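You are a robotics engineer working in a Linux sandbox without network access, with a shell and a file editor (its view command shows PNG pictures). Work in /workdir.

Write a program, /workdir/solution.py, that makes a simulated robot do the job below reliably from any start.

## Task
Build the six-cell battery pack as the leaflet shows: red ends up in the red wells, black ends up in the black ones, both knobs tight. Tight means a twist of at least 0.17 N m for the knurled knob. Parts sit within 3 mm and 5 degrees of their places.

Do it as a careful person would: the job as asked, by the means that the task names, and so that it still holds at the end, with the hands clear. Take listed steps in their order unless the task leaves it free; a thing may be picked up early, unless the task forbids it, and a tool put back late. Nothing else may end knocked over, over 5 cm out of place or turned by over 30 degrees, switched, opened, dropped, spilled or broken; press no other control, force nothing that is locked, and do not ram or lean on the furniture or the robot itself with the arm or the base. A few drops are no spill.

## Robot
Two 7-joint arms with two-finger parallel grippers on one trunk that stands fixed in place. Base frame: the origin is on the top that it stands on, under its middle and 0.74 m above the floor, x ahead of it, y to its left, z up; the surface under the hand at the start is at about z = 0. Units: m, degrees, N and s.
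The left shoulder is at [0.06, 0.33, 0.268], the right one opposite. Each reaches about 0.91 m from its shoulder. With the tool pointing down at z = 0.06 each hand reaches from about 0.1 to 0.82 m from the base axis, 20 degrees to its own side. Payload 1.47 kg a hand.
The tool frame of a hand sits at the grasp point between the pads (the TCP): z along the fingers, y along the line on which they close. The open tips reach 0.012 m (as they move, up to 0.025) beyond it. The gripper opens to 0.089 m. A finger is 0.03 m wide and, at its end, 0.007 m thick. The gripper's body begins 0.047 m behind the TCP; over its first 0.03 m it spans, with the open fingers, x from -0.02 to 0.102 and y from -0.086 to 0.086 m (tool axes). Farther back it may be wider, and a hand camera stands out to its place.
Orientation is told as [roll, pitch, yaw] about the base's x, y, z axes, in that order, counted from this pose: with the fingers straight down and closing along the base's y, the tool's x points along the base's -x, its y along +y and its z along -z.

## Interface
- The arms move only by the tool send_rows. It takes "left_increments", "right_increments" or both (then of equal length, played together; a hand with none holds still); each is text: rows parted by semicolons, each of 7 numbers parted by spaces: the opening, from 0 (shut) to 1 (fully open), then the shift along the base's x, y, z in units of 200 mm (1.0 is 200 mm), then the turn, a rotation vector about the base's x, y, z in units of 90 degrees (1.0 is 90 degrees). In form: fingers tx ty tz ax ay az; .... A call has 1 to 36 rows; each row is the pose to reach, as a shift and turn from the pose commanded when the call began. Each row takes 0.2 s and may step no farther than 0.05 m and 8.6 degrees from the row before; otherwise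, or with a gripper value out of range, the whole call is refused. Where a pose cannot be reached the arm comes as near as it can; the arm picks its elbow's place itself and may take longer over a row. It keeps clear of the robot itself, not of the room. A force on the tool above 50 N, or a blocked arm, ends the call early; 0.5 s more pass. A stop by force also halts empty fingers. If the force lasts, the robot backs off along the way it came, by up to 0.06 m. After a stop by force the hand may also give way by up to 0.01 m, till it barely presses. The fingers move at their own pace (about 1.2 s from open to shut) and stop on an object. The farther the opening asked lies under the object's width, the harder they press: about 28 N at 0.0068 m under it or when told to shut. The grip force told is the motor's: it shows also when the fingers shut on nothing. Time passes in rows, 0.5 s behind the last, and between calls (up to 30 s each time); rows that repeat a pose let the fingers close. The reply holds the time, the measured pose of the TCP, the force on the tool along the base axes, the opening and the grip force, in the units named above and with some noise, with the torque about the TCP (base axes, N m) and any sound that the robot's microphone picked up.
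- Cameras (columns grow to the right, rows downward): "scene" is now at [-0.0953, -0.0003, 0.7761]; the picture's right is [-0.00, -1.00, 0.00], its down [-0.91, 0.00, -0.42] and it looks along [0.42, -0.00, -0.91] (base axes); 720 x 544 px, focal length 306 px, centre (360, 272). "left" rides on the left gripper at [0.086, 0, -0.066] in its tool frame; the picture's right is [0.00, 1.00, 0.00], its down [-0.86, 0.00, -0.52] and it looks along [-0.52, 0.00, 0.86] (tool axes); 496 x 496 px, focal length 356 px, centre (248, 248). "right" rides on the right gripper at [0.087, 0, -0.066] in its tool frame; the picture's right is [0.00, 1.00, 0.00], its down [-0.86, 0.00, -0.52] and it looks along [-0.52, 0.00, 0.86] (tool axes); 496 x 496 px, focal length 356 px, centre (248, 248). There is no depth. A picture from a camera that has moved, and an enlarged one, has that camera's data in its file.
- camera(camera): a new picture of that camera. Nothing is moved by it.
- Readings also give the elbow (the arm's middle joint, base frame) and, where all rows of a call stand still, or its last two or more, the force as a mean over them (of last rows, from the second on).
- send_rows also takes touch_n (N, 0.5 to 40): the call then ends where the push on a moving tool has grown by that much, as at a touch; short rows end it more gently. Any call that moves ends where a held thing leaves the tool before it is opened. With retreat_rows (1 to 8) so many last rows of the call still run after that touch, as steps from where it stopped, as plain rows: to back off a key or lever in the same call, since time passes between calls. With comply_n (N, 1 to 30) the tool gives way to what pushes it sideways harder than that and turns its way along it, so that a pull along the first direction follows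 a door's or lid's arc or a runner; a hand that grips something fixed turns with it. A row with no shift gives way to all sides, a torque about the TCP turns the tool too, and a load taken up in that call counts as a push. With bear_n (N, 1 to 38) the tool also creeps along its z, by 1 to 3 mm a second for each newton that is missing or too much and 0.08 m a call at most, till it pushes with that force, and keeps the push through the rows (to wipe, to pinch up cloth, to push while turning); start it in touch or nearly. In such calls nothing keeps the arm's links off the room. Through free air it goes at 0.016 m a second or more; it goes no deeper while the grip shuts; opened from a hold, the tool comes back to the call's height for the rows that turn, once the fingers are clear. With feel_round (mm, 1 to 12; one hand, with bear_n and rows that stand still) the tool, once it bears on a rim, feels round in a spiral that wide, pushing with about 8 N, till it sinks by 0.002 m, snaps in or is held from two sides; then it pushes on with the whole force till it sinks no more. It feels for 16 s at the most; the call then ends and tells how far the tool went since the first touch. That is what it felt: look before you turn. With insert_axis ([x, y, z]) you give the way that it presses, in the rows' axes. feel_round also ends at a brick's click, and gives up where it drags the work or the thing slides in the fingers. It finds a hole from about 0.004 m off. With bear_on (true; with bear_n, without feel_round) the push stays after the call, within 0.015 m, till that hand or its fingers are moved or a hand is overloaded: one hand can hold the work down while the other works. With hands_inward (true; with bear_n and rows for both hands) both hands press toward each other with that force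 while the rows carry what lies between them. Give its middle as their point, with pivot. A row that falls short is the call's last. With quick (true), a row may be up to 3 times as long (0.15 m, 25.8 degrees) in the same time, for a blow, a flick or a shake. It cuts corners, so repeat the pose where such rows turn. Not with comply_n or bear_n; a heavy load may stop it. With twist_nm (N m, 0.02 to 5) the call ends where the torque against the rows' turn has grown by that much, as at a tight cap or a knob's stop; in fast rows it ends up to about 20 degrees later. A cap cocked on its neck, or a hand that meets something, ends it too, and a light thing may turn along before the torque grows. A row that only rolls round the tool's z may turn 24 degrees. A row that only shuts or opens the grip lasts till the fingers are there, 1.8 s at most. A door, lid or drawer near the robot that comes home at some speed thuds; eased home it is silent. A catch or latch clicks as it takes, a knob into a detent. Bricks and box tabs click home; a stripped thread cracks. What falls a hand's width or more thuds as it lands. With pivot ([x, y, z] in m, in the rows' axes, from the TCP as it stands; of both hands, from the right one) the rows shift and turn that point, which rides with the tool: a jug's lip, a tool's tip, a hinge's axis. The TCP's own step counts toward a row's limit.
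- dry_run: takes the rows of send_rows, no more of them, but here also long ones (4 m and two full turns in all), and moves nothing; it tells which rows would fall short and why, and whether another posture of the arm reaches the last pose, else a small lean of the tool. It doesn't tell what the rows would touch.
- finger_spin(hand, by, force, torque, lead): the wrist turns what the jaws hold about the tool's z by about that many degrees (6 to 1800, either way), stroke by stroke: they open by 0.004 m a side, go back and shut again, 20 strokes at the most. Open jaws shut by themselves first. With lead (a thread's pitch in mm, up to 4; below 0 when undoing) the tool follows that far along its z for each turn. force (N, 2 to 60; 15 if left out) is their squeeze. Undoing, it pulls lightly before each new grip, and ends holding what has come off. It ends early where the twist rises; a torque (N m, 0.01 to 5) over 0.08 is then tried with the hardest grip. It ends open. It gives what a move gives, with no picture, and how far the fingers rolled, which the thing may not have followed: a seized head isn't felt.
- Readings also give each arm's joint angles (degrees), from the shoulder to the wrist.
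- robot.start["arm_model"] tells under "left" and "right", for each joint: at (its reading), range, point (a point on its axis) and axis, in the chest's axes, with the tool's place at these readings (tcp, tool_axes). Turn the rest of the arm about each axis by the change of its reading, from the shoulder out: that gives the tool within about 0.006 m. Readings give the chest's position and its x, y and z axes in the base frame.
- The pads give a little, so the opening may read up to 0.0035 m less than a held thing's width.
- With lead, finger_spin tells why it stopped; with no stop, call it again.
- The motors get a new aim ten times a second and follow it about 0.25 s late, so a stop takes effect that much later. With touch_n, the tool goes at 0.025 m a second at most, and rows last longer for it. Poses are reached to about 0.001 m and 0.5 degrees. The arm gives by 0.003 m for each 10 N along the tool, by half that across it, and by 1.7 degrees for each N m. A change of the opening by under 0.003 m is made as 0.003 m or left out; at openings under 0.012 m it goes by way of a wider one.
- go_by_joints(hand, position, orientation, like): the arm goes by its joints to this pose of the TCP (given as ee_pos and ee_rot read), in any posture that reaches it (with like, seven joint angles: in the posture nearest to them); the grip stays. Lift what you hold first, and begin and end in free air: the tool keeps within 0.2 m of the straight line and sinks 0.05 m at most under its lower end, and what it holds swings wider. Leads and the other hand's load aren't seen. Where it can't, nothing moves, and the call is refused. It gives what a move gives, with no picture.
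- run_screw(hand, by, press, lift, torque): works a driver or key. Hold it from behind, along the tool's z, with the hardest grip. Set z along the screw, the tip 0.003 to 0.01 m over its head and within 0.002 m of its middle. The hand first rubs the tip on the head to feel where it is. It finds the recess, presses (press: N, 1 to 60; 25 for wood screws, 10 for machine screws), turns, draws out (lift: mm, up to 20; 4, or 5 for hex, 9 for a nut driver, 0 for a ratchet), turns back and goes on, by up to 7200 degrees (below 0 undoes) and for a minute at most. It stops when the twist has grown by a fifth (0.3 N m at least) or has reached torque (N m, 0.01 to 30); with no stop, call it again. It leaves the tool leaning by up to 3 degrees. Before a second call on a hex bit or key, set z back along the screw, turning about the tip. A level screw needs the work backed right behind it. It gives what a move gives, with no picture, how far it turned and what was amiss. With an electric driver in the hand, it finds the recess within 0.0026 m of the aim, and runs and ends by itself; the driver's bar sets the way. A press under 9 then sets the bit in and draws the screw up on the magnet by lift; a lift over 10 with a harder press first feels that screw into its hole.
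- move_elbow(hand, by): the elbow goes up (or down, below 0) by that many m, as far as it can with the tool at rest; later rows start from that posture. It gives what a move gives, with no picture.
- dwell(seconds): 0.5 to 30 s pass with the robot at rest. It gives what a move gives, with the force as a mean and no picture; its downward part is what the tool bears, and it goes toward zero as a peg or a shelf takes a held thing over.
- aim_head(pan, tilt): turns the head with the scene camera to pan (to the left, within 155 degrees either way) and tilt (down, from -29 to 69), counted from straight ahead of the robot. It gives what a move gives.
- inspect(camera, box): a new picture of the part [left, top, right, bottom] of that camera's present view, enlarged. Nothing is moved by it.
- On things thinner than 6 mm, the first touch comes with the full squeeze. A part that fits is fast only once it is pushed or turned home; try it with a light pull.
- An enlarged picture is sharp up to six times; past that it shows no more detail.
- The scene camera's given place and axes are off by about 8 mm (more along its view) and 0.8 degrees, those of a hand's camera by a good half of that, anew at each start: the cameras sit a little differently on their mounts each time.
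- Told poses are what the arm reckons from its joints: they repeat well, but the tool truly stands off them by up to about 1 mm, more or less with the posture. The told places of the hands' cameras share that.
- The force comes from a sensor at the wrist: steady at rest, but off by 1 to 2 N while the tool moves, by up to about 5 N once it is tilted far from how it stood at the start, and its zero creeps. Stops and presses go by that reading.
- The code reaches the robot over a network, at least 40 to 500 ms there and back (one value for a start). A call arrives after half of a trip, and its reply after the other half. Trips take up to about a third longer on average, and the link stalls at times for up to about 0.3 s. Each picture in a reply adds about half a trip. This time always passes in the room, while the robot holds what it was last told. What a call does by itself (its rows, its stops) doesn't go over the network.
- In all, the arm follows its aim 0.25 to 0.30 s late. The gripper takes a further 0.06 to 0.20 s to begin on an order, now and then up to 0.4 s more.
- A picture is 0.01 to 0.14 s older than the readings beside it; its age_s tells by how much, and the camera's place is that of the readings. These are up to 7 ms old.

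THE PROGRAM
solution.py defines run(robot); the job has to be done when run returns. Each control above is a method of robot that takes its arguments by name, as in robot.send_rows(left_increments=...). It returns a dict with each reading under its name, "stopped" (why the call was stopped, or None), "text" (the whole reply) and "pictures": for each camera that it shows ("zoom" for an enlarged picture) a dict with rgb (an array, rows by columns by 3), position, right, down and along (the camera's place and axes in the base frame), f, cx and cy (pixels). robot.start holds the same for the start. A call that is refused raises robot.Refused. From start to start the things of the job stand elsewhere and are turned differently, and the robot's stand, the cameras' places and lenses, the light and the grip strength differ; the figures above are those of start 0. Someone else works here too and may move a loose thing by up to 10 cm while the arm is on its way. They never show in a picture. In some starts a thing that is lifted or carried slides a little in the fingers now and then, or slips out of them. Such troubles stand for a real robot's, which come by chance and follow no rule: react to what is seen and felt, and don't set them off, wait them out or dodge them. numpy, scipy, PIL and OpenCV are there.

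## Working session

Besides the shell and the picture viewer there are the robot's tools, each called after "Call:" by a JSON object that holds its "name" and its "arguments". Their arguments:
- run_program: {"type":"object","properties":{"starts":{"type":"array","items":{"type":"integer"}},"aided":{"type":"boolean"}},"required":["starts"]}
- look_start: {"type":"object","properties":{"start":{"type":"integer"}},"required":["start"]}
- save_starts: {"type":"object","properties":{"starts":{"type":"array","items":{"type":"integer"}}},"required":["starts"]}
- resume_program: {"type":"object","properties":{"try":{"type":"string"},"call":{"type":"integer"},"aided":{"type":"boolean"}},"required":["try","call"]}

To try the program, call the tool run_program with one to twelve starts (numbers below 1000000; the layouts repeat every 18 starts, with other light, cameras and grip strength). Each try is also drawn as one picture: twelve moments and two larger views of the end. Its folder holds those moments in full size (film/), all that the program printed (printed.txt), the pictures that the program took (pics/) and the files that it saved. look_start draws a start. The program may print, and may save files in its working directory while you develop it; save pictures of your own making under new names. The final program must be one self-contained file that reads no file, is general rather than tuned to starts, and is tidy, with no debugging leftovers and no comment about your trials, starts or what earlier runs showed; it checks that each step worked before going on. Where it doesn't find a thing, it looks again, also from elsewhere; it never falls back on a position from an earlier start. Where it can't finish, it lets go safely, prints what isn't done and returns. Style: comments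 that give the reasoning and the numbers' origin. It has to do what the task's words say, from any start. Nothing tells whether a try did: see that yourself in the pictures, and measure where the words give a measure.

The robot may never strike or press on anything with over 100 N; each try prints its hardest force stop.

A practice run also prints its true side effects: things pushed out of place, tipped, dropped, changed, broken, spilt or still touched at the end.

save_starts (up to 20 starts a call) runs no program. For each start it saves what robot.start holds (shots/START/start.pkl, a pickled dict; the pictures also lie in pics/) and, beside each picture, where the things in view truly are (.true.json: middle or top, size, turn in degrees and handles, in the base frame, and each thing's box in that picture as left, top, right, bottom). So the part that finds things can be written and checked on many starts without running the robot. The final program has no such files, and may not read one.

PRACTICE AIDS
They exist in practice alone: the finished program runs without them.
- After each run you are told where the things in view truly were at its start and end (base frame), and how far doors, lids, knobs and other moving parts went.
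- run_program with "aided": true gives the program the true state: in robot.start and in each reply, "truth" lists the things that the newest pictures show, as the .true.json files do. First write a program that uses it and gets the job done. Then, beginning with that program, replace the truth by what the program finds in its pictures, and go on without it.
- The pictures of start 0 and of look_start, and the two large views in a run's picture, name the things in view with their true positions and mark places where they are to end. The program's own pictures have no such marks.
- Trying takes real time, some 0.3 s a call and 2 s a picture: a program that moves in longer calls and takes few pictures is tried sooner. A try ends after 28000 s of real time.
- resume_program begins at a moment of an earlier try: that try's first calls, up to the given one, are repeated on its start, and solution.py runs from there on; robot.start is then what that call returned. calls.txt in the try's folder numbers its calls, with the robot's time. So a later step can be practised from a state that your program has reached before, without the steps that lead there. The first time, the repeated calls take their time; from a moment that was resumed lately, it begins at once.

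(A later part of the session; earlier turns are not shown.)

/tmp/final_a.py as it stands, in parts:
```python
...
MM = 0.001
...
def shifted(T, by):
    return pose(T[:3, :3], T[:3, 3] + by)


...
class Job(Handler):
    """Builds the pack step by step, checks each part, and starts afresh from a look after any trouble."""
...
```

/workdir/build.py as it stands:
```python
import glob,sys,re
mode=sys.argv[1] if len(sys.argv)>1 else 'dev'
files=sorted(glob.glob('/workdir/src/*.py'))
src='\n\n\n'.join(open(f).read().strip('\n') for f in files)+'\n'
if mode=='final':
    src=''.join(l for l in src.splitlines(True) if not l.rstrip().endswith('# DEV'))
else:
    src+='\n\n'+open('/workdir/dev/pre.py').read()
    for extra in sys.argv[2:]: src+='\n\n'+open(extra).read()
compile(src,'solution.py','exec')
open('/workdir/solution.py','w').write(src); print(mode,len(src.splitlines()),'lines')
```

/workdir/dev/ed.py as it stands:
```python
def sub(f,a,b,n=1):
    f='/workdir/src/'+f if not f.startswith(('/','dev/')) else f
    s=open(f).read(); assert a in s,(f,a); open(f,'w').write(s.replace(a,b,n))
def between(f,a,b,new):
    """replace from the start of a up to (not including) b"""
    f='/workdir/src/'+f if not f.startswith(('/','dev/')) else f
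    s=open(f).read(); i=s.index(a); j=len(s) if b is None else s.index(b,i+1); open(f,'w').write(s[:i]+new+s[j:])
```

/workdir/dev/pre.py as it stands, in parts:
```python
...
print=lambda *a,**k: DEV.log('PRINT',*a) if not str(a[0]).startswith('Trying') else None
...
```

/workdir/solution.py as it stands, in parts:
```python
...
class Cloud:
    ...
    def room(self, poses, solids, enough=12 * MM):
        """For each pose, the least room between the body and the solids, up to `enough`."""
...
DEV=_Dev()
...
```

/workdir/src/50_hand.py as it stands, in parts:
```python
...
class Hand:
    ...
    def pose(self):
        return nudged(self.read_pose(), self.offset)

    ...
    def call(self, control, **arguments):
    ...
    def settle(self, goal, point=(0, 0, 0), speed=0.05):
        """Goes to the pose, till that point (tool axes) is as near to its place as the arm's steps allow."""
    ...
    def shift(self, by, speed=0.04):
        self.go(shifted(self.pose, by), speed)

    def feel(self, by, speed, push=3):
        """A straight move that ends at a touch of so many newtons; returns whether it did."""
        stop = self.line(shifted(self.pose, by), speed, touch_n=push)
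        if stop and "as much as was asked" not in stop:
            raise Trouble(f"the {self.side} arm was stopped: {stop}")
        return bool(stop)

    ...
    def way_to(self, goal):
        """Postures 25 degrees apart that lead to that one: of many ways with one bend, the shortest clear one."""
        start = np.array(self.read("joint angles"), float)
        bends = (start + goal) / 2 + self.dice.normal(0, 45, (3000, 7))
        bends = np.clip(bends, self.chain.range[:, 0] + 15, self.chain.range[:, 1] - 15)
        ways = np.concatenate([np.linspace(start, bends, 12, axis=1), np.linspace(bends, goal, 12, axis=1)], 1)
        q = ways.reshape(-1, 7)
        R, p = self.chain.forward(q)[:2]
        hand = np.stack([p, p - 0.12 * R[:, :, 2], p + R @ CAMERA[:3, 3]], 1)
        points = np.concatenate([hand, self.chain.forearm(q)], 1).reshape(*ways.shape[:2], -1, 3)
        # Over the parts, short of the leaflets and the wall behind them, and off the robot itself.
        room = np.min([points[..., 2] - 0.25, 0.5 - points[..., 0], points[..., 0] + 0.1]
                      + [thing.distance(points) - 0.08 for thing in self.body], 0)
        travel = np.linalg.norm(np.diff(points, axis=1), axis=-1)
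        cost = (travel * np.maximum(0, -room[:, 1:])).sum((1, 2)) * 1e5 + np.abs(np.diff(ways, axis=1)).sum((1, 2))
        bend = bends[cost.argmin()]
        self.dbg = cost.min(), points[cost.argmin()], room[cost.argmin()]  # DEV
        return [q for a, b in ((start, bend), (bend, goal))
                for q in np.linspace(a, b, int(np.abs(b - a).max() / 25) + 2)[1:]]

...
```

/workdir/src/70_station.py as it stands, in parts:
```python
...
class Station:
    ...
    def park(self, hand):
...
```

View /workdir/runs/046_start151/film.png

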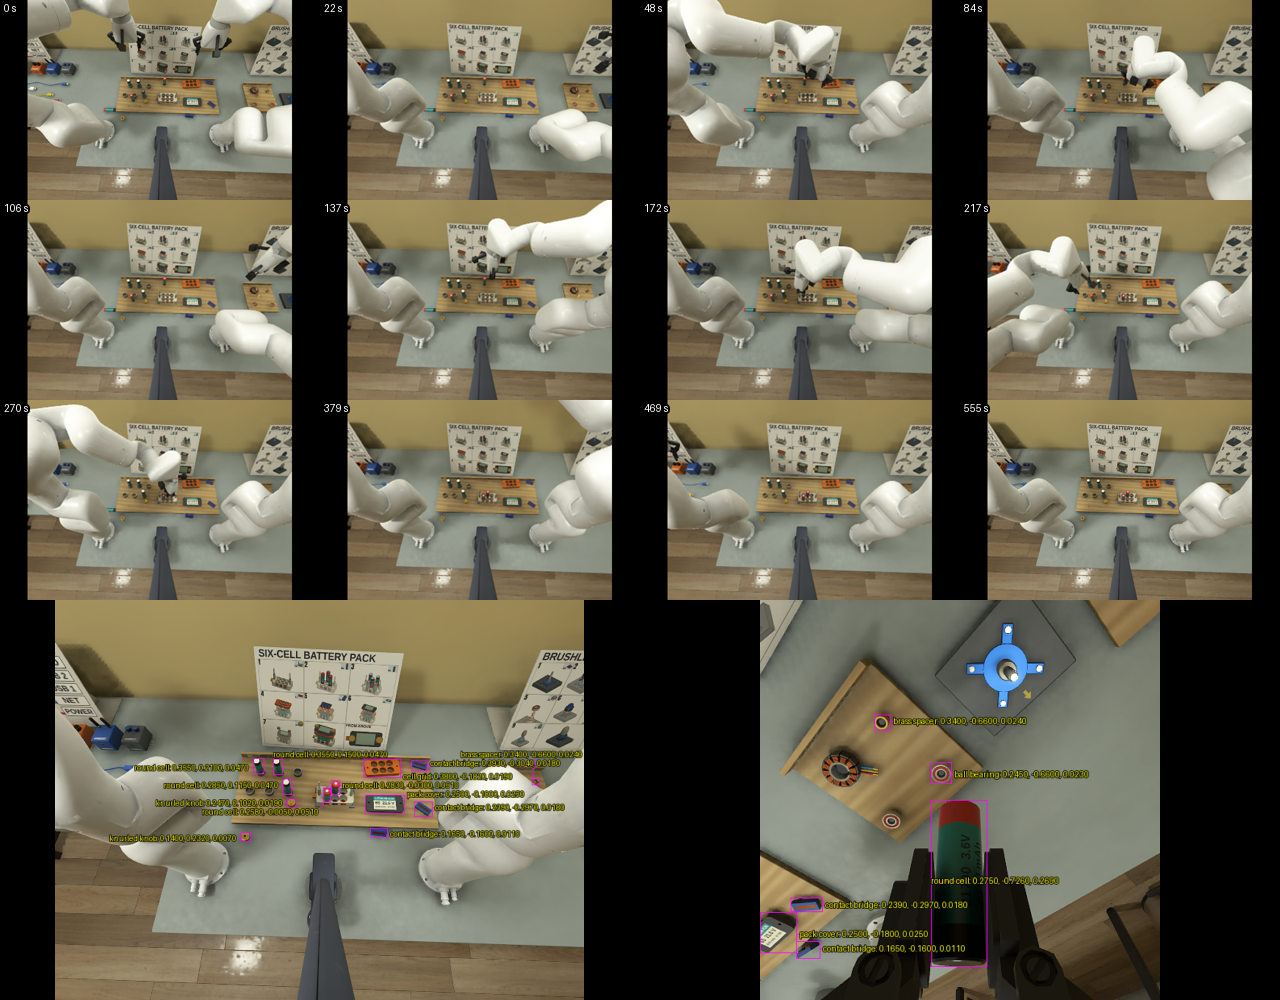

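```bash
cd /workdir/dev; python3 - <<'E'
from ed import *
sub('50_hand.py','''        self.dbg = cost.min(), points[cost.argmin()], room[cost.argmin()]  # DEV
''','')
sub('50_hand.py','''        # Over the parts, short of the leaflets and the wall behind them, and off the robot itself.
''','''        # Keep 0.25 m over the table, short of the leaflets and the wall 0.5 m ahead, and 0.08 m off the robot itself.
''')
sub('50_hand.py','''        cost = (travel * np.maximum(0, -room[:, 1:])).sum((1, 2)) * 1e5 + np.abs(np.diff(ways, axis=1)).sum((1, 2))
        bend = bends[cost.argmin()]
''','''        # The hand may begin outside these bounds; then it is to get inside them by the shortest way.
        trespass = (travel * np.maximum(0, -room[:, 1:])).sum((1, 2))
        bend = bends[(1e5 * trespass + np.abs(np.diff(ways, axis=1)).sum((1, 2))).argmin()]
''')
E
cd ..; awk 'length>120 && !/# DEV/' src/*.py; python3 build.py final; grep -c "DEV" solution.py; python3 -m pyflakes solution.py 2>&1 | head; sed -n '/def take_posture/,/def rise/p' solution.py; cp solution.py /tmp/final_047.py
```

```text
final 2405 lines
0
python3.13: No module named pyflakes
    def take_posture(self, q):
        """Goes to these joint angles; returns False if the robot finds no way there."""
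        R, p = (value[0] for value in self.chain.forward(q[None])[:2])
        try:
            reply = self.call("go_by_joints", hand=self.side, position=p.tolist(), like=q.tolist(),
                              orientation=Rotation.from_matrix(R @ DOWN).as_euler("xyz", degrees=True).tolist())
        except Trouble:
            return False
        if reply["stopped"]:
            raise Trouble(f"the {self.side} arm was stopped: {reply['stopped']}")
        return True

    def way_to(self, goal):
        """Postures 25 degrees apart that lead to that one: of many ways with one bend, the shortest clear one."""
        start = np.array(self.read("joint angles"), float)
        bends = (start + goal) / 2 + self.dice.normal(0, 45, (3000, 7))
        bends = np.clip(bends, self.chain.range[:, 0] + 15, self.chain.range[:, 1] - 15)
        ways = np.concatenate([np.linspace(start, bends, 12, axis=1), np.linspace(bends, goal, 12, axis=1)], 1)
        q = ways.reshape(-1, 7)
        R, p = self.chain.forward(q)[:2]
        hand = np.stack([p, p - 0.12 * R[:, :, 2], p + R @ CAMERA[:3, 3]], 1)
        points = np.concatenate([hand, self.chain.forearm(q)], 1).reshape(*ways.shape[:2], -1, 3)
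        # Keep 0.25 m over the table, short of the leaflets and the wall 0.5 m ahead, and 0.08 m off the robot itself.
        room = np.min([points[..., 2] - 0.25, 0.5 - points[..., 0], points[..., 0] + 0.1]
                      + [thing.distance(points) - 0.08 for thing in self.body], 0)
        travel = np.linalg.norm(np.diff(points, axis=1), axis=-1)
        # The hand may begin outside these bounds; then it is to get inside them by the shortest way.
        trespass = (travel * np.maximum(0, -room[:, 1:])).sum((1, 2))
        bend = bends[(1e5 * trespass + np.abs(np.diff(ways, axis=1)).sum((1, 2))).argmin()]
        return [q for a, b in ((start, bend), (bend, goal))
                for q in np.linspace(a, b, int(np.abs(b - a).max() / 25) + 2)[1:]]

    def go_to_rest(self):
        """Has the arm rise and go to the rest pose by its joints, which unwinds it."""
        with contextlib.suppress(OutOfReach):
            self.rise(self.rest[2, 3] - 5 * MM)
        rest = self.chain.solve(self.rest)[0][0]
        # A wound-up arm swings the tool wider than one call may, and has to be led there step by step.
        for _ in range(4):
            if self.take_posture(rest) or all(map(self.take_posture, self.way_to(rest))):
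                return
        raise Trouble(f"the {self.side} arm finds no way to its rest pose")

    def rise(self, height):
```

Call:
{"name": "run_program", "arguments": {"starts": [157,158,159,160,161,162,163,164,165,166,167,168]}}

```text
start 157: the program ran to its end; ended at 1409 s after 721 calls; force stops 0; side effects: none; picture: runs/047_start157/film.png
truly, at the start (base frame, m): round cell middle [0.257, 0.252, 0.047], turned -49.0 degrees; round cell middle [0.241, -0.128, 0.047], turned -73.0 degrees; round cell middle [0.335, 0.115, 0.047], turned 10.0 degrees; round cell middle [0.405, 0.21, 0.047], turned 60.0 degrees; round cell middle [0.405, 0.15, 0.047], turned 110.0 degrees; round cell middle [0.369, -0.241, 0.047], turned 0.0 degrees; cell grid middle [0.412, -0.128, 0.019], turned -59.0 degrees; contact bridge middle [0.272, -0.325, 0.018], turned -58.0 degrees; contact bridge middle [0.247, 0.015, 0.018], turned 15.0 degrees; contact bridge middle [0.437, -0.284, 0.018], turned -21.0 degrees; pack cover middle [0.3, -0.18, 0.025], turned -90.0 degrees; knurled knob middle [0.265, 0.205, 0.019], turned -90.0 degrees; knurled knob middle [0.303, 0.288, 0.013], turned 109.0 degrees; cell carrier middle [0.32, -0.023, 0.063], turned -90.0 degrees; pack kit board middle [0.35, -0.03, 0.017], turned -90.0 degrees; pack leaflet middle [0.612, -0.092, 0.133], turned -88.0 degrees
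truly, at the end (base frame, m): round cell middle [0.307, -0.055, 0.051], turned -3.0 degrees; round cell middle [0.307, -0.004, 0.051], turned 163.0 degrees; round cell middle [0.332, -0.055, 0.051], turned 33.0 degrees; round cell middle [0.333, -0.005, 0.051], turned 52.0 degrees; round cell middle [0.308, -0.03, 0.051], turned 102.0 degrees; cell grid middle [0.32, -0.03, 0.083], turned 90.0 degrees; contact bridge middle [0.32, -0.054, 0.092], turned -90.0 degrees; pack cover middle [0.32, -0.03, 0.104], turned -90.0 degrees; knurled knob middle [0.32, 0.018, 0.115], turned 109.0 degrees; knurled knob middle [0.32, -0.078, 0.115], turned -22.0 degrees; ball bearing middle [0.295, -0.66, 0.023], turned -90.0 degrees; motor jig middle [0.33, -0.8, 0.043], turned -90.0 degrees; brass spacer middle [0.39, -0.66, 0.024], turned -90.0 degrees; stator parts board middle [0.35, -0.61, 0.017], turned -90.0 degrees; ball bearing middle [0.295, -0.555, 0.023], turned -90.0 degrees; blue plug middle [0.412, 0.648, 0.008], turned -180.0 degrees
The pack is built and both knobs are tight.

start 158: the program ran to its end; ended at 1452 s after 746 calls; force stops 0; side effects: none; picture: runs/047_start158/film.png
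truly, at the start (base frame, m): round cell middle [0.187, 0.258, 0.047], turned -69.0 degrees; round cell middle [0.207, 0.118, 0.047], turned -132.0 degrees; round cell middle [0.285, 0.165, 0.047], turned 10.0 degrees; round cell middle [0.355, 0.26, 0.047], turned 60.0 degrees; round cell middle [0.355, 0.2, 0.047], turned 110.0 degrees; round cell middle [0.388, 0.07, 0.047], turned 176.0 degrees; cell grid middle [0.355, -0.13, 0.019], turned -90.0 degrees; contact bridge middle [0.389, -0.235, 0.018], turned 146.0 degrees; contact bridge middle [0.307, -0.291, 0.016], turned 5.0 degrees; contact bridge middle [0.318, -0.229, 0.018], turned 83.0 degrees; pack cover middle [0.25, -0.13, 0.025], turned -90.0 degrees; knurled knob middle [0.194, -0.004, 0.019], turned 146.0 degrees; knurled knob middle [0.188, 0.051, 0.019], turned 32.0 degrees; pack leaflet middle [0.549, -0.035, 0.133], turned -94.0 degrees; pack kit board middle [0.3, 0.02, 0.017], turned -90.0 degrees; cell carrier middle [0.27, 0.027, 0.063], turned -90.0 degrees
truly, at the end (base frame, m): round cell middle [0.282, 0.045, 0.051], turned -98.0 degrees; round cell middle [0.283, -0.005, 0.051], turned -33.0 degrees; round cell middle [0.257, 0.045, 0.051], turned 91.0 degrees; cell grid middle [0.269, 0.02, 0.083], turned 90.0 degrees; contact bridge middle [0.27, -0.005, 0.092], turned -91.0 degrees; pack cover middle [0.27, 0.02, 0.104], turned -90.0 degrees; knurled knob middle [0.27, 0.068, 0.115], turned -40.0 degrees; knurled knob middle [0.27, -0.028, 0.115], turned 17.0 degrees; motor jig middle [0.28, -0.75, 0.043], turned -90.0 degrees; ball bearing middle [0.245, -0.61, 0.023], turned -90.0 degrees; blue plug middle [0.362, 0.698, 0.008], turned -180.0 degrees; brass spacer middle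 [0.34, -0.61, 0.024], turned -90.0 degrees; axle collar middle [0.245, -0.895, 0.022], turned -90.0 degrees; stator parts board middle [0.3, -0.56, 0.017], turned -90.0 degrees; green plug middle [0.202, 0.89, 0.006], turned -180.0 degrees; wound stator middle [0.331, -0.531, 0.025], turned -55.0 degrees
Trying again: the grid has moved.
The pack is built and both knobs are tight.

start 159: the program ran to its end; ended at 1797 s after 860 calls; force stops 0; side effects: none; picture: runs/047_start159/film.png
truly, at the start (base frame, m): round cell middle [0.305, 0.24, 0.047], turned 89.0 degrees; round cell middle [0.302, 0.185, 0.047], turned -164.0 degrees; round cell middle [0.335, 0.115, 0.047], turned 10.0 degrees; round cell middle [0.405, 0.21, 0.047], turned 60.0 degrees; round cell middle [0.405, 0.15, 0.047], turned 110.0 degrees; round cell middle [0.431, -0.044, 0.047], turned 100.0 degrees; cell grid middle [0.405, -0.18, 0.019], turned -90.0 degrees; contact bridge middle [0.432, -0.348, 0.014], turned -124.0 degrees; contact bridge middle [0.285, -0.324, 0.018], turned 134.0 degrees; contact bridge middle [0.232, -0.141, 0.018], turned -27.0 degrees; pack cover middle [0.3, -0.18, 0.025], turned -90.0 degrees; knurled knob middle [0.393, 0.296, 0.012], turned -4.0 degrees; knurled knob middle [0.255, -0.058, 0.019], turned 132.0 degrees; pack leaflet middle [0.604, 0.038, 0.133], turned -88.0 degrees; cell carrier middle [0.32, -0.023, 0.063], turned -90.0 degrees; pack kit board middle [0.35, -0.03, 0.017], turned -90.0 degrees
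truly, at the end (base frame, m): round cell middle [0.308, -0.005, 0.051], turned -33.0 degrees; round cell middle [0.308, -0.029, 0.051], turned -68.0 degrees; round cell middle [0.332, -0.055, 0.051], turned -36.0 degrees; round cell middle [0.333, -0.005, 0.051], turned 25.0 degrees; round cell middle [0.308, -0.055, 0.051], turned -167.0 degrees; cell grid middle [0.32, -0.03, 0.083], turned -91.0 degrees; pack cover middle [0.32, -0.029, 0.104], turned -90.0 degrees; knurled knob middle [0.32, -0.078, 0.116], turned 171.0 degrees; knurled knob middle [0.32, 0.018, 0.115], turned -134.0 degrees; ball bearing middle [0.295, -0.66, 0.023], turned -90.0 degrees; motor jig middle [0.33, -0.8, 0.043], turned -90.0 degrees; brass spacer middle [0.39, -0.66, 0.024], turned -90.0 degrees; stator parts board middle [0.35, -0.61, 0.017], turned -90.0 degrees; ball bearing middle [0.295, -0.555, 0.023], turned -90.0 degrees; blue plug middle [0.412, 0.648, 0.008], turned -180.0 degrees; wound stator middle [0.381, -0.581, 0.025], turned -55.0 degrees
Trying again: the right arm was stopped on its way: stopped in row 8 (right hand): the held thing left the tool; the commanded pose is now the measured one.
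Trying again: the right arm was stopped on its way: stopped in row 5 (right hand): the held thing left the tool; the commanded pose is now the measured one.
The pack is built and both knobs are tight.

start 160: the program ran to its end; ended at 1849 s after 928 calls; force stops 0; side effects: none; picture: runs/047_start160/film.png
truly, at the start (base frame, m): round cell middle [0.29, 0.263, 0.047], turned -150.0 degrees; round cell middle [0.333, 0.064, 0.047], turned -81.0 degrees; round cell middle [0.335, 0.115, 0.047], turned 10.0 degrees; round cell middle [0.405, 0.21, 0.047], turned 60.0 degrees; round cell middle [0.405, 0.15, 0.047], turned 110.0 degrees; round cell middle [0.39, 0.056, 0.047], turned 116.0 degrees; cell grid middle [0.405, -0.18, 0.019], turned -90.0 degrees; contact bridge middle [0.274, -0.319, 0.018], turned -120.0 degrees; contact bridge middle [0.376, -0.314, 0.018], turned 110.0 degrees; contact bridge middle [0.226, -0.228, 0.016], turned -125.0 degrees; pack cover middle [0.3, -0.18, 0.025], turned -90.0 degrees; knurled knob middle [0.222, 0.201, 0.013], turned 118.0 degrees; knurled knob middle [0.29, 0.108, 0.019], turned -136.0 degrees; cell carrier middle [0.32, -0.023, 0.063], turned -90.0 degrees; pack leaflet middle [0.589, -0.16, 0.133], turned -91.0 degrees; pack kit board middle [0.35, -0.03, 0.017], turned -90.0 degrees
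truly, at the end (base frame, m): round cell middle [0.307, -0.055, 0.051], turned 38.0 degrees; round cell middle [0.332, -0.031, 0.051], turned -51.0 degrees; round cell middle [0.333, -0.005, 0.051], turned 33.0 degrees; round cell middle [0.332, -0.055, 0.051], turned 47.0 degrees; round cell middle [0.308, -0.03, 0.051], turned 108.0 degrees; round cell middle [0.308, -0.005, 0.051], turned 80.0 degrees; cell grid middle [0.32, -0.03, 0.083], turned -91.0 degrees; pack cover middle [0.32, -0.03, 0.104], turned -90.0 degrees; knurled knob middle [0.32, -0.078, 0.115], turned -124.0 degrees; knurled knob middle [0.321, 0.018, 0.115], turned -12.0 degrees; ball bearing middle [0.295, -0.66, 0.023], turned -90.0 degrees; motor jig middle [0.33, -0.8, 0.043], turned -90.0 degrees; brass spacer middle [0.39, -0.66, 0.024], turned -90.0 degrees; stator parts board middle [0.35, -0.61, 0.017], turned -90.0 degrees; ball bearing middle [0.295, -0.555, 0.023], turned -90.0 degrees; blue plug middle [0.412, 0.648, 0.008], turned 180.0 degrees
Trying again: the bridge has moved.
Trying again: the bridge does not go in.
The pack is built and both knobs are tight.

start 161: the program ran to its end; ended at 1428 s after 772 calls; force stops 0; side effects: none; picture: runs/047_start161/film.png
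truly, at the start (base frame, m): round cell middle [0.301, 0.385, 0.047], turned -174.0 degrees; round cell middle [0.245, 0.224, 0.047], turned -19.0 degrees; round cell middle [0.335, 0.265, 0.047], turned 10.0 degrees; round cell middle [0.405, 0.36, 0.047], turned 60.0 degrees; round cell middle [0.405, 0.3, 0.047], turned 110.0 degrees; round cell middle [0.418, 0.084, 0.047], turned 88.0 degrees; cell grid middle [0.4, -0.068, 0.019], turned -166.0 degrees; contact bridge middle [0.24, 0.017, 0.018], turned -20.0 degrees; contact bridge middle [0.277, -0.141, 0.018], turned 129.0 degrees; contact bridge middle [0.433, -0.156, 0.018], turned 117.0 degrees; pack cover middle [0.3, -0.03, 0.025], turned -90.0 degrees; knurled knob middle [0.284, 0.276, 0.019], turned 69.0 degrees; knurled knob middle [0.407, 0.425, 0.019], turned -3.0 degrees; pack leaflet middle [0.588, 0.151, 0.133], turned -91.0 degrees; cell carrier middle [0.32, 0.127, 0.063], turned -90.0 degrees; pack kit board middle [0.35, 0.12, 0.017], turned -90.0 degrees
truly, at the end (base frame, m): round cell middle [0.308, 0.095, 0.051], turned -110.0 degrees; round cell middle [0.308, 0.145, 0.051], turned -34.0 degrees; round cell middle [0.308, 0.12, 0.051], turned 19.0 degrees; round cell middle [0.332, 0.095, 0.051], turned 45.0 degrees; round cell middle [0.333, 0.145, 0.051], turned 105.0 degrees; round cell middle [0.333, 0.119, 0.051], turned 85.0 degrees; cell grid middle [0.32, 0.12, 0.083], turned 90.0 degrees; pack cover middle [0.32, 0.12, 0.104], turned -91.0 degrees; knurled knob middle [0.321, 0.168, 0.115], turned 24.0 degrees; knurled knob middle [0.32, 0.072, 0.115], turned -150.0 degrees; axle collar middle [0.295, -0.795, 0.022], turned -90.0 degrees; rotor bell middle [0.385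, -0.8, 0.033], turned -90.0 degrees; motor jig middle [0.33, -0.65, 0.043], turned -90.0 degrees; rotor parts board middle [0.35, -0.84, 0.017], turned -90.0 degrees; ball bearing middle [0.295, -0.51, 0.023], turned -90.0 degrees; brass spacer middle [0.39, -0.51, 0.024], turned -90.0 degrees
The pack is built and both knobs are tight.

start 162: the program ran to its end; ended at 1936 s after 1033 calls; force stops 0; side effects: none; picture: runs/047_start162/film.png
truly, at the start (base frame, m): round cell middle [0.143, 0.077, 0.01], turned -93.0 degrees; round cell middle [0.138, 0.167, 0.011], turned -92.0 degrees; round cell middle [0.285, 0.165, 0.047], turned 10.0 degrees; round cell middle [0.355, 0.26, 0.047], turned 60.0 degrees; round cell middle [0.355, 0.2, 0.047], turned 110.0 degrees; round cell middle [0.379, 0.112, 0.047], turned -93.0 degrees; cell grid middle [0.371, 0.0, 0.019], turned -86.0 degrees; contact bridge middle [0.267, -0.296, 0.016], turned 17.0 degrees; contact bridge middle [0.177, -0.078, 0.016], turned -52.0 degrees; contact bridge middle [0.385, -0.252, 0.018], turned -160.0 degrees; pack cover middle [0.25, -0.13, 0.025], turned -90.0 degrees; knurled knob middle [0.255, 0.29, 0.019], turned 110.0 degrees; knurled knob middle [0.397, 0.282, 0.019], turned -172.0 degrees; pack leaflet middle [0.552, 0.0, 0.133], turned -92.0 degrees; cell carrier middle [0.27, 0.027, 0.063], turned -90.0 degrees; pack kit board middle [0.3, 0.02, 0.017], turned -90.0 degrees
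truly, at the end (base frame, m): round cell middle [0.257, -0.005, 0.051], turned 177.0 degrees; round cell middle [0.282, 0.045, 0.051], turned -119.0 degrees; round cell middle [0.257, 0.02, 0.051], turned -60.0 degrees; round cell middle [0.257, 0.045, 0.051], turned 116.0 degrees; cell grid middle [0.27, 0.02, 0.083], turned -90.0 degrees; pack cover middle [0.269, 0.02, 0.104], turned -90.0 degrees; knurled knob middle [0.269, 0.068, 0.115], turned 109.0 degrees; knurled knob middle [0.27, -0.028, 0.115], turned 162.0 degrees; motor jig middle [0.28, -0.75, 0.043], turned -90.0 degrees; ball bearing middle [0.245, -0.61, 0.023], turned -90.0 degrees; blue plug middle [0.362, 0.698, 0.008], turned 180.0 degrees; brass spacer middle [0.34, -0.61, 0.024], turned -90.0 degrees; axle collar middle [0.245, -0.895, 0.022], turned -90.0 degrees; stator parts board middle [0.3, -0.56, 0.017], turned -90.0 degrees; green plug middle [0.202, 0.889, 0.006], turned 180.0 degrees; wound stator middle [0.331, -0.531, 0.025], turned -55.0 degrees
Trying again: the fingers did not close on the cell.
The pack is built and both knobs are tight.

start 163: the program ran to its end; ended at 1623 s after 816 calls; force stops 0; side effects: none; picture: runs/047_start163/film.png
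truly, at the start (base frame, m): round cell middle [0.264, 0.067, 0.047], turned 94.0 degrees; round cell middle [0.332, 0.264, 0.016], turned 10.0 degrees; round cell middle [0.335, 0.065, 0.047], turned 10.0 degrees; round cell middle [0.405, 0.16, 0.047], turned 60.0 degrees; round cell middle [0.405, 0.1, 0.047], turned 110.0 degrees; round cell middle [0.406, -0.03, 0.047], turned -166.0 degrees; cell grid middle [0.411, -0.155, 0.019], turned 105.0 degrees; contact bridge middle [0.257, -0.385, 0.018], turned -63.0 degrees; contact bridge middle [0.373, -0.35, 0.018], turned -12.0 degrees; contact bridge middle [0.219, -0.219, 0.013], turned 153.0 degrees; pack cover middle [0.3, -0.23, 0.025], turned -90.0 degrees; knurled knob middle [0.251, 0.194, 0.019], turned 38.0 degrees; knurled knob middle [0.239, -0.079, 0.019], turned 80.0 degrees; pack leaflet middle [0.599, -0.132, 0.133], turned -93.0 degrees; cell carrier middle [0.32, -0.073, 0.063], turned -90.0 degrees; pack kit board middle [0.35, -0.08, 0.017], turned -90.0 degrees
truly, at the end (base frame, m): round cell middle [0.308, -0.055, 0.051], turned 62.0 degrees; round cell middle [0.307, -0.104, 0.051], turned 147.0 degrees; round cell middle [0.333, -0.055, 0.051], turned -8.0 degrees; round cell middle [0.332, -0.105, 0.051], turned 49.0 degrees; round cell middle [0.308, -0.079, 0.051], turned 103.0 degrees; round cell middle [0.333, -0.08, 0.051], turned -106.0 degrees; cell grid middle [0.32, -0.08, 0.083], turned 90.0 degrees; pack cover middle [0.32, -0.08, 0.104], turned -91.0 degrees; knurled knob middle [0.32, -0.032, 0.115], turned 50.0 degrees; knurled knob middle [0.32, -0.128, 0.115], turned 121.0 degrees; ball bearing middle [0.295, -0.71, 0.023], turned -90.0 degrees; brass spacer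 middle [0.39, -0.71, 0.024], turned -90.0 degrees; ball bearing middle [0.295, -0.605, 0.023], turned -90.0 degrees; stator parts board middle [0.35, -0.66, 0.017], turned -90.0 degrees; wound stator middle [0.381, -0.631, 0.025], turned -55.0 degrees; motor jig middle [0.33, -0.85, 0.043], turned -90.0 degrees
Trying again: the bridge has moved.
Trying again: the bridge is not where it was seen.
The pack is built and both knobs are tight.

start 164: the program ran to its end; ended at 1855 s after 870 calls; force stops 0; side effects: none; picture: runs/047_start164/film.png
truly, at the start (base frame, m): round cell middle [0.26, 0.267, 0.047], turned -60.0 degrees; round cell middle [0.14, 0.161, 0.01], turned -92.0 degrees; round cell middle [0.285, 0.115, 0.047], turned 10.0 degrees; round cell middle [0.355, 0.21, 0.047], turned 60.0 degrees; round cell middle [0.355, 0.15, 0.047], turned 110.0 degrees; round cell middle [0.394, 0.134, 0.047], turned 103.0 degrees; cell grid middle [0.355, -0.18, 0.019], turned -90.0 degrees; contact bridge middle [0.171, -0.124, 0.014], turned 136.0 degrees; contact bridge middle [0.308, -0.344, 0.016], turned 18.0 degrees; contact bridge middle [0.362, -0.277, 0.018], turned -121.0 degrees; pack cover middle [0.25, -0.18, 0.025], turned -90.0 degrees; knurled knob middle [0.211, 0.293, 0.012], turned -166.0 degrees; knurled knob middle [0.209, -0.007, 0.019], turned 110.0 degrees; pack leaflet middle [0.56, -0.096, 0.133], turned -88.0 degrees; cell carrier middle [0.27, -0.023, 0.063], turned -90.0 degrees; pack kit board middle [0.3, -0.03, 0.017], turned -90.0 degrees
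truly, at the end (base frame, m): round cell middle [0.258, -0.055, 0.051], turned -143.0 degrees; round cell middle [0.257, -0.029, 0.051], turned -145.0 degrees; round cell middle [0.283, -0.055, 0.051], turned -123.0 degrees; round cell middle [0.282, -0.004, 0.051], turned 8.0 degrees; round cell middle [0.257, -0.004, 0.051], turned 37.0 degrees; cell grid middle [0.27, -0.029, 0.083], turned -90.0 degrees; pack cover middle [0.269, -0.03, 0.104], turned -90.0 degrees; knurled knob middle [0.269, -0.078, 0.115], turned 11.0 degrees; knurled knob middle [0.27, 0.018, 0.115], turned -97.0 degrees; ball bearing middle [0.245, -0.66, 0.023], turned -90.0 degrees; brass spacer middle [0.34, -0.66, 0.024], turned -90.0 degrees; motor jig middle [0.28, -0.8, 0.043], turned -90.0 degrees; stator parts board middle [0.3, -0.61, 0.017], turned -90.0 degrees; wound stator middle [0.331, -0.581, 0.025], turned -55.0 degrees; ball bearing middle [0.245, -0.555, 0.023], turned -90.0 degrees; red lead middle [0.242, 0.9, 0.003]
The pack is built and both knobs are tight.

start 165: the program ran to its end; ended at 1688 s after 856 calls; force stops 0; side effects: none; picture: runs/047_start165/film.png
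truly, at the start (base frame, m): round cell middle [0.399, 0.311, 0.047], turned -8.0 degrees; round cell middle [0.137, 0.233, 0.01], turned -94.0 degrees; round cell middle [0.285, 0.165, 0.047], turned 10.0 degrees; round cell middle [0.355, 0.26, 0.047], turned 60.0 degrees; round cell middle [0.355, 0.2, 0.047], turned 110.0 degrees; round cell middle [0.356, -0.035, 0.047], turned 13.0 degrees; cell grid middle [0.355, -0.13, 0.019], turned -90.0 degrees; contact bridge middle [0.19, -0.219, 0.018], turned -123.0 degrees; contact bridge middle [0.166, -0.114, 0.006], turned 1.0 degrees; contact bridge middle [0.179, -0.026, 0.016], turned 82.0 degrees; pack cover middle [0.25, -0.13, 0.025], turned -90.0 degrees; knurled knob middle [0.29, 0.119, 0.019], turned -122.0 degrees; knurled knob middle [0.212, 0.023, 0.019], turned 149.0 degrees; pack leaflet middle [0.538, 0.064, 0.133], turned -91.0 degrees; pack kit board middle [0.3, 0.02, 0.017], turned -90.0 degrees; cell carrier middle [0.27, 0.027, 0.063], turned -90.0 degrees
truly, at the end (base frame, m): round cell middle [0.282, 0.02, 0.051], turned -149.0 degrees; round cell middle [0.258, -0.005, 0.051], turned 129.0 degrees; round cell middle [0.258, 0.02, 0.051], turned -92.0 degrees; round cell middle [0.258, 0.046, 0.051], turned -63.0 degrees; cell grid middle [0.27, 0.021, 0.083], turned -91.0 degrees; contact bridge middle [0.271, -0.004, 0.092], turned -90.0 degrees; pack cover middle [0.27, 0.02, 0.104], turned -91.0 degrees; knurled knob middle [0.27, -0.028, 0.115], turned -85.0 degrees; knurled knob middle [0.27, 0.068, 0.115], turned -63.0 degrees; motor jig middle [0.28, -0.75, 0.043], turned -90.0 degrees; ball bearing middle [0.245, -0.61, 0.023], turned -90.0 degrees; blue plug middle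 [0.362, 0.698, 0.008], turned -180.0 degrees; brass spacer middle [0.34, -0.61, 0.024], turned -90.0 degrees; axle collar middle [0.245, -0.895, 0.022], turned -90.0 degrees; stator parts board middle [0.3, -0.56, 0.017], turned -90.0 degrees; green plug middle [0.202, 0.89, 0.006], turned -180.0 degrees
The pack is built and both knobs are tight.

start 166: the program ran to its end; ended at 1681 s after 803 calls; force stops 0; side effects: none; picture: runs/047_start166/film.png
truly, at the start (base frame, m): round cell middle [0.195, 0.33, 0.01], turned 90.0 degrees; round cell middle [0.302, 0.326, 0.047], turned 30.0 degrees; round cell middle [0.335, 0.165, 0.047], turned 10.0 degrees; round cell middle [0.405, 0.26, 0.047], turned 60.0 degrees; round cell middle [0.405, 0.2, 0.047], turned 110.0 degrees; round cell middle [0.427, 0.105, 0.047], turned 85.0 degrees; cell grid middle [0.405, -0.13, 0.019], turned -90.0 degrees; contact bridge middle [0.277, -0.227, 0.018], turned 6.0 degrees; contact bridge middle [0.236, -0.006, 0.018], turned -87.0 degrees; contact bridge middle [0.334, -0.302, 0.011], turned -100.0 degrees; pack cover middle [0.3, -0.13, 0.025], turned -90.0 degrees; knurled knob middle [0.266, 0.156, 0.019], turned -98.0 degrees; knurled knob middle [0.336, 0.125, 0.019], turned 80.0 degrees; pack leaflet middle [0.611, -0.001, 0.133], turned -89.0 degrees; cell carrier middle [0.32, 0.027, 0.063], turned -90.0 degrees; pack kit board middle [0.35, 0.02, 0.017], turned -90.0 degrees
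truly, at the end (base frame, m): round cell middle [0.308, -0.005, 0.051], turned -83.0 degrees; round cell middle [0.333, 0.045, 0.051], turned -48.0 degrees; round cell middle [0.308, 0.021, 0.051], turned -17.0 degrees; round cell middle [0.333, -0.004, 0.051], turned 41.0 degrees; round cell middle [0.308, 0.045, 0.051], turned 6.0 degrees; cell grid middle [0.32, 0.021, 0.083], turned -91.0 degrees; contact bridge middle [0.32, -0.004, 0.092], turned 90.0 degrees; pack cover middle [0.32, 0.021, 0.104], turned -90.0 degrees; knurled knob middle [0.32, -0.027, 0.115], turned 166.0 degrees; knurled knob middle [0.32, 0.069, 0.115], turned -160.0 degrees; motor jig middle [0.33, -0.75, 0.043], turned -90.0 degrees; ball bearing middle [0.295, -0.61, 0.023], turned -90.0 degrees; brass spacer middle [0.39, -0.61, 0.024], turned -90.0 degrees; blue plug middle [0.412, 0.698, 0.008], turned -180.0 degrees; stator parts board middle [0.35, -0.56, 0.017], turned -90.0 degrees; ball bearing middle [0.295, -0.505, 0.023], turned -90.0 degrees
Trying again: the left arm was stopped: stopped in row 4 (left hand): the held thing left the tool; the commanded pose is now the measured one.
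Trying again: the knob has moved.
The pack is built and both knobs are tight.

start 167: the program ran to its end; ended at 1513 s after 732 calls; force stops 0; side effects: none; picture: runs/047_start167/film.png
truly, at the start (base frame, m): round cell middle [0.29, 0.238, 0.047], turned -60.0 degrees; round cell middle [0.245, 0.094, 0.047], turned -174.0 degrees; round cell middle [0.335, 0.165, 0.047], turned 10.0 degrees; round cell middle [0.405, 0.26, 0.047], turned 60.0 degrees; round cell middle [0.405, 0.2, 0.047], turned 110.0 degrees; round cell middle [0.36, 0.117, 0.047], turned -34.0 degrees; cell grid middle [0.405, -0.13, 0.019], turned -90.0 degrees; contact bridge middle [0.317, -0.256, 0.018], turned 97.0 degrees; contact bridge middle [0.216, -0.155, 0.006], turned -180.0 degrees; contact bridge middle [0.441, -0.298, 0.015], turned 175.0 degrees; pack cover middle [0.3, -0.13, 0.025], turned -90.0 degrees; knurled knob middle [0.243, -0.017, 0.019], turned -52.0 degrees; knurled knob middle [0.264, 0.054, 0.019], turned -95.0 degrees; pack leaflet middle [0.609, 0.041, 0.133], turned -92.0 degrees; cell carrier middle [0.32, 0.027, 0.063], turned -90.0 degrees; pack kit board middle [0.35, 0.02, 0.017], turned -90.0 degrees
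truly, at the end (base frame, m): round cell middle [0.332, 0.02, 0.051], turned -173.0 degrees; round cell middle [0.307, -0.005, 0.051], turned 96.0 degrees; round cell middle [0.307, 0.02, 0.051], turned -179.0 degrees; round cell middle [0.332, 0.045, 0.051], turned -97.0 degrees; round cell middle [0.332, -0.005, 0.051], turned -37.0 degrees; round cell middle [0.308, 0.045, 0.051], turned 173.0 degrees; cell grid middle [0.32, 0.02, 0.083], turned -91.0 degrees; pack cover middle [0.32, 0.02, 0.104], turned -90.0 degrees; knurled knob middle [0.319, -0.028, 0.115], turned -18.0 degrees; knurled knob middle [0.32, 0.068, 0.115], turned 77.0 degrees; motor jig middle [0.33, -0.75, 0.043], turned -90.0 degrees; ball bearing middle [0.295, -0.61, 0.023], turned -90.0 degrees; brass spacer middle [0.39, -0.61, 0.024], turned -90.0 degrees; blue plug middle [0.412, 0.698, 0.008], turned 180.0 degrees; stator parts board middle [0.35, -0.56, 0.017], turned -90.0 degrees; ball bearing middle [0.295, -0.505, 0.023], turned -90.0 degrees
Trying again: the left arm was stopped: stopped in row 4 (left hand): the held thing left the tool; the commanded pose is now the measured one.
Trying again: the grid has moved.
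The pack is built and both knobs are tight.

start 168: the program ran to its end; ended at 2007 s after 949 calls; force stops 0; side effects: none; picture: runs/047_start168/film.png
truly, at the start (base frame, m): round cell middle [0.292, 0.145, 0.047], turned -10.0 degrees; round cell middle [0.421, 0.366, 0.01], turned -2.0 degrees; round cell middle [0.335, 0.165, 0.047], turned 10.0 degrees; round cell middle [0.405, 0.26, 0.047], turned 60.0 degrees; round cell middle [0.405, 0.2, 0.047], turned 110.0 degrees; round cell middle [0.379, 0.112, 0.047], turned 118.0 degrees; cell grid middle [0.405, -0.13, 0.019], turned -90.0 degrees; contact bridge middle [0.226, -0.254, 0.016], turned -125.0 degrees; contact bridge middle [0.33, -0.28, 0.018], turned -163.0 degrees; contact bridge middle [0.391, -0.258, 0.018], turned 47.0 degrees; pack cover middle [0.3, -0.13, 0.025], turned -90.0 degrees; knurled knob middle [0.24, 0.297, 0.019], turned -47.0 degrees; knurled knob middle [0.304, 0.291, 0.019], turned 67.0 degrees; cell carrier middle [0.32, 0.027, 0.063], turned -90.0 degrees; pack leaflet middle [0.586, 0.001, 0.133], turned -90.0 degrees; pack kit board middle [0.35, 0.02, 0.017], turned -90.0 degrees
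truly, at the end (base frame, m): round cell middle [0.332, 0.02, 0.051], turned 52.0 degrees; round cell middle [0.307, -0.006, 0.051], turned 172.0 degrees; round cell middle [0.332, -0.006, 0.051], turned -8.0 degrees; round cell middle [0.332, 0.045, 0.051], turned 32.0 degrees; round cell middle [0.307, 0.02, 0.051], turned 77.0 degrees; round cell middle [0.308, 0.045, 0.051], turned -94.0 degrees; cell grid middle [0.32, 0.02, 0.083], turned -90.0 degrees; contact bridge middle [0.32, -0.006, 0.092], turned -90.0 degrees; pack cover middle [0.32, 0.019, 0.104], turned -90.0 degrees; knurled knob middle [0.319, -0.028, 0.115], turned 178.0 degrees; knurled knob middle [0.32, 0.068, 0.115], turned 121.0 degrees; motor jig middle [0.33, -0.75, 0.043], turned -90.0 degrees; ball bearing middle [0.295, -0.61, 0.023], turned -90.0 degrees; brass spacer middle [0.39, -0.61, 0.024], turned -90.0 degrees; blue plug middle [0.412, 0.698, 0.008], turned 180.0 degrees; stator parts board middle [0.35, -0.56, 0.017], turned -90.0 degrees
Trying again: the left arm was stopped on its way: stopped in row 6 (left hand): the held thing left the tool; the commanded pose is now the measured one.
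Trying again: the grid has moved.
Trying again: the right arm was stopped on its way: stopped in row 7 (right hand): the held thing left the tool; the commanded pose is now the measured one.
The pack is built and both knobs are tight.
```

```bash
cd /workdir; ls runs/047_start159 runs/047_start159/film; ls runs/047_start159/pics | tail -12; ls runs/047_start159/pics | wc -l; grep -n "finger_spin" runs/047_start159/calls.txt; cat runs/047_start159/printed.txt; cat dev/mont.py
```

```text
runs/047_start159:
calls.txt
film
film.png
pics
printed.txt
solution.py

runs/047_start159/film:
00_0s.png
01_44s.png
02_91s.png
03_167s.png
04_267s.png
05_410s.png
06_599s.png
07_742s.png
08_916s.png
09_1191s.png
10_1511s.png
11_1797s.png
869_zoom.json
869_zoom.png
886_zoom.json
886_zoom.png
890_zoom.json
890_zoom.png
894_zoom.json
894_zoom.png
905_zoom.json
905_zoom.png
919_zoom.json
919_zoom.png
350
727:727 1306.6 s finger_spin
730:730 1360.7 s finger_spin
731:731 1418.5 s finger_spin
814:814 1611.1 s finger_spin
816:816 1662.5 s finger_spin
818:818 1691.0 s finger_spin
842:842 1743.8 s finger_spin
855:855 1784.8 s finger_spin
Trying again: the right arm was stopped on its way: stopped in row 8 (right hand): the held thing left the tool; the commanded pose is now the measured one.
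Trying again: the right arm was stopped on its way: stopped in row 5 (right hand): the held thing left the tool; the commanded pose is now the measured one.
The pack is built and both knobs are tight.
import sys,pickle
from PIL import Image, ImageDraw
def mont(ims,out,cols=3,labels=None,size=None):
    ims=[Image.fromarray(i) if not isinstance(i,Image.Image) else i for i in ims]
    if size: ims=[i.resize((size,int(size*i.height/i.width)),Image.LANCZOS) for i in ims]
    w=max(i.width for i in ims);h=max(i.height for i in ims)
    M=Image.new('RGB',(w*cols,h*((len(ims)+cols-1)//cols)))
    for k,i in enumerate(ims):
        i=i.convert("RGB")
        if labels: ImageDraw.Draw(i).text((3,3),str(labels[k]),fill=(255,0,255))
        M.paste(i,((k%cols)*w,(k//cols)*h))
    M.save(out)
if __name__=='__main__':
    S=pickle.load(open(sys.argv[1]+'/shots.pkl','rb')); idx=[int(i) for i in sys.argv[2].split(',')]
    mont([S[i]['pic']['rgb'] for i in idx],'/tmp/v.png',int(sys.argv[3]) if len(sys.argv)>3 else 3,[f"{i} {S[i]['tag']}" for i in idx])
```

View /workdir/runs/047_start159/film.png

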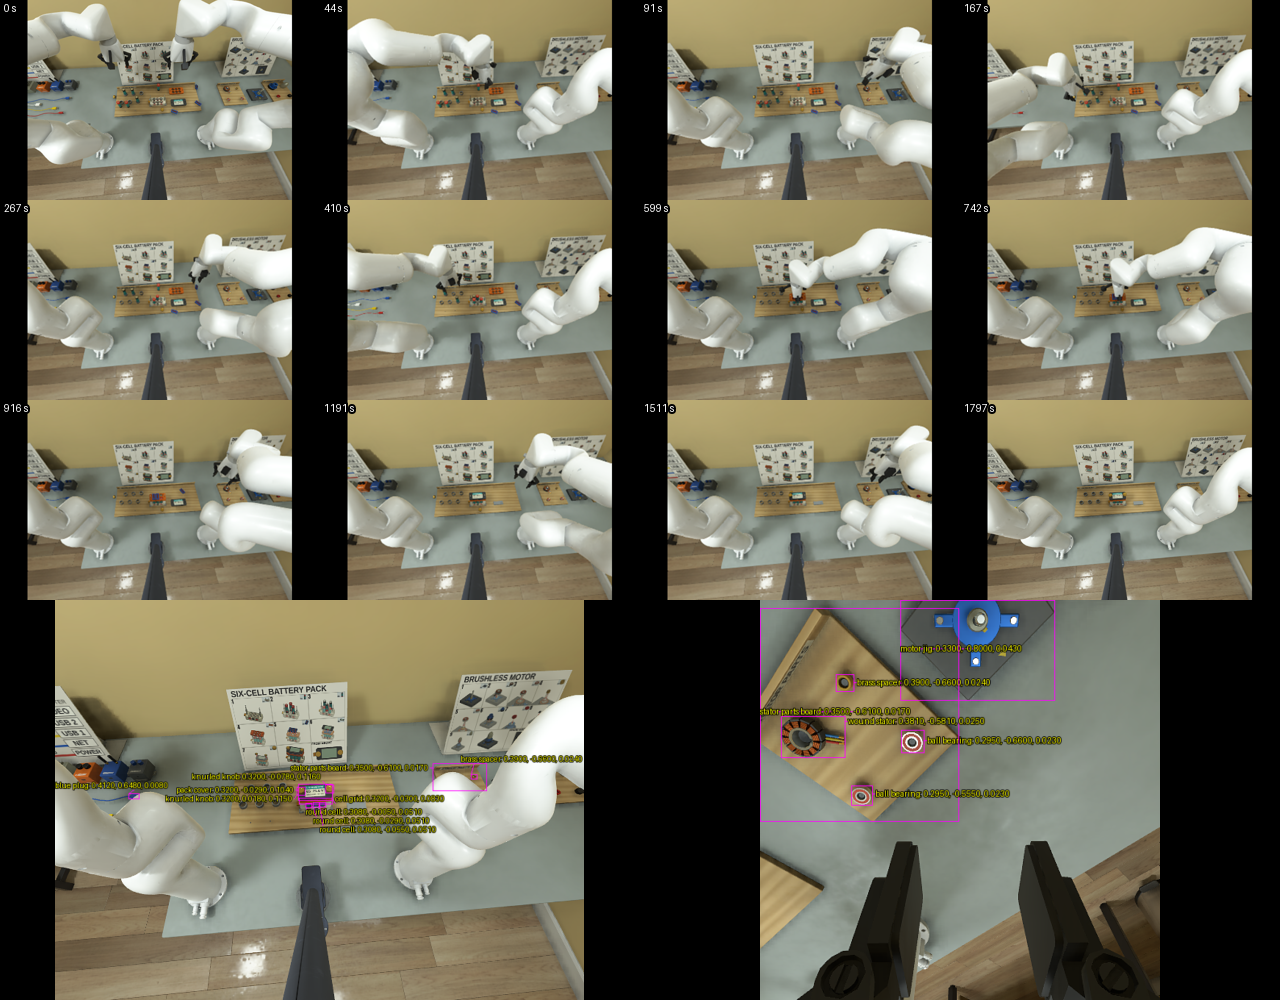

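```bash
cd /workdir; sed -n 836,862p runs/047_start159/calls.txt | tr '\n' ';'; cat > dev/x_twist.py <<'E'
_init=Job.__init__
def _init2(self,robot):
    robot.start['pictures']={s:robot.camera(camera=s)['pictures'][s] for s in('left','right')}
    _init(self,robot); self.robot=robot
def _build(self):
    for h in self.hands: h.asked=h.opening
    h=min(self.hands,key=lambda h:h.pose[2,3])
    def tell(tag):
        r=self.robot.camera(camera='scene')
        print(tag,[(t.get('name'),t.get('middle'),t.get('turn',t.get('turned'))) for t in r.get('truth',[]) if 'knob' in str(t.get('name')) or 'cover' in str(t.get('name'))] or str(r.get('truth'))[:600])
    here=h.pose; print('tcp',here[:3,3]); tell('before')
    for k in range(2):
        r=h.call('finger_spin',hand=h.side,by=90,force=20,torque=0.18); h.asked=h.opening
        print('spin',k,r['stopped'],{a:b for a,b in r.items() if 'roll' in a or 'turn' in a})
        h.shift(40*MM*Z)
        if k==0:
            dy=0.096 if here[1,3]<-0.03 else -0.096
            h.settle(shifted(here,np.array([0,dy,0.04]))); print('touch',h.feel(-40*MM*Z,0.015,3.5))
    self.park(h); tell('after')
    raise SystemExit
Job.__init__=_init2; Job.build=_build
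E
python3 build.py dev dev/x_twist.py
```

```text
836 1723.6 s move_elbow;837 1724.8 s send_rows;838 1725.1 s inspect;839 1726.6 s send_rows;840 1727.8 s send_rows;841 1731.0 s send_rows;842 1743.8 s finger_spin;843 1745.5 s send_rows;844 1748.2 s send_rows;845 1750.8 s send_rows;846 1753.2 s send_rows;847 1754.4 s send_rows;848 1756.4 s go_by_joints;849 1758.8 s send_rows;850 1761.2 s send_rows;851 1763.7 s send_rows;852 1764.0 s inspect;853 1765.4 s send_rows;854 1767.9 s send_rows;855 1784.8 s finger_spin;856 1786.5 s send_rows;857 1789.0 s send_rows;858 1792.3 s send_rows;859 1794.7 s send_rows;860 1796.8 s go_by_joints;dev 2513 lines
```

Call:
{"name": "resume_program", "arguments": {"try": "047_start159", "call": 855, "aided": true}}

```text
start 159: the program ran to its end; ended at 1838 s after 16 calls; force stops 0; side effects: none; picture: runs/048_start159/film.png
truly, at the start (base frame, m): round cell middle [0.305, 0.24, 0.047], turned 89.0 degrees; round cell middle [0.302, 0.185, 0.047], turned -164.0 degrees; round cell middle [0.335, 0.115, 0.047], turned 10.0 degrees; round cell middle [0.405, 0.21, 0.047], turned 60.0 degrees; round cell middle [0.405, 0.15, 0.047], turned 110.0 degrees; round cell middle [0.431, -0.044, 0.047], turned 100.0 degrees; cell grid middle [0.405, -0.18, 0.019], turned -90.0 degrees; contact bridge middle [0.432, -0.348, 0.014], turned -124.0 degrees; contact bridge middle [0.285, -0.324, 0.018], turned 134.0 degrees; contact bridge middle [0.232, -0.141, 0.018], turned -27.0 degrees; pack cover middle [0.3, -0.18, 0.025], turned -90.0 degrees; knurled knob middle [0.393, 0.296, 0.012], turned -4.0 degrees; knurled knob middle [0.255, -0.058, 0.019], turned 132.0 degrees; pack leaflet middle [0.604, 0.038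, 0.133], turned -88.0 degrees; cell carrier middle [0.32, -0.023, 0.063], turned -90.0 degrees; pack kit board middle [0.35, -0.03, 0.017], turned -90.0 degrees
truly, at the end (base frame, m): round cell middle [0.308, -0.005, 0.051], turned -33.0 degrees; round cell middle [0.308, -0.029, 0.051], turned -68.0 degrees; round cell middle [0.308, -0.055, 0.051], turned -167.0 degrees; cell grid middle [0.32, -0.03, 0.083], turned -90.0 degrees; pack cover middle [0.319, -0.029, 0.104], turned -90.0 degrees; knurled knob middle [0.32, -0.078, 0.116], turned 170.0 degrees; knurled knob middle [0.32, 0.018, 0.115], turned -134.0 degrees; ball bearing middle [0.295, -0.66, 0.023], turned -90.0 degrees; yellow plug middle [0.332, 0.72, 0.006], turned -180.0 degrees; motor jig middle [0.33, -0.8, 0.043], turned -90.0 degrees; red plug middle [0.292, 0.659, 0.007], turned -180.0 degrees; brass spacer middle [0.39, -0.66, 0.024], turned -90.0 degrees; green plug middle [0.252, 0.84, 0.006], turned -180.0 degrees; stator parts board middle [0.35, -0.61, 0.017], turned -90.0 degrees; ball bearing middle [0.295, -0.555, 0.023], turned -90.0 degrees; blue plug middle [0.412, 0.648, 0.008], turned -180.0 degrees
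```

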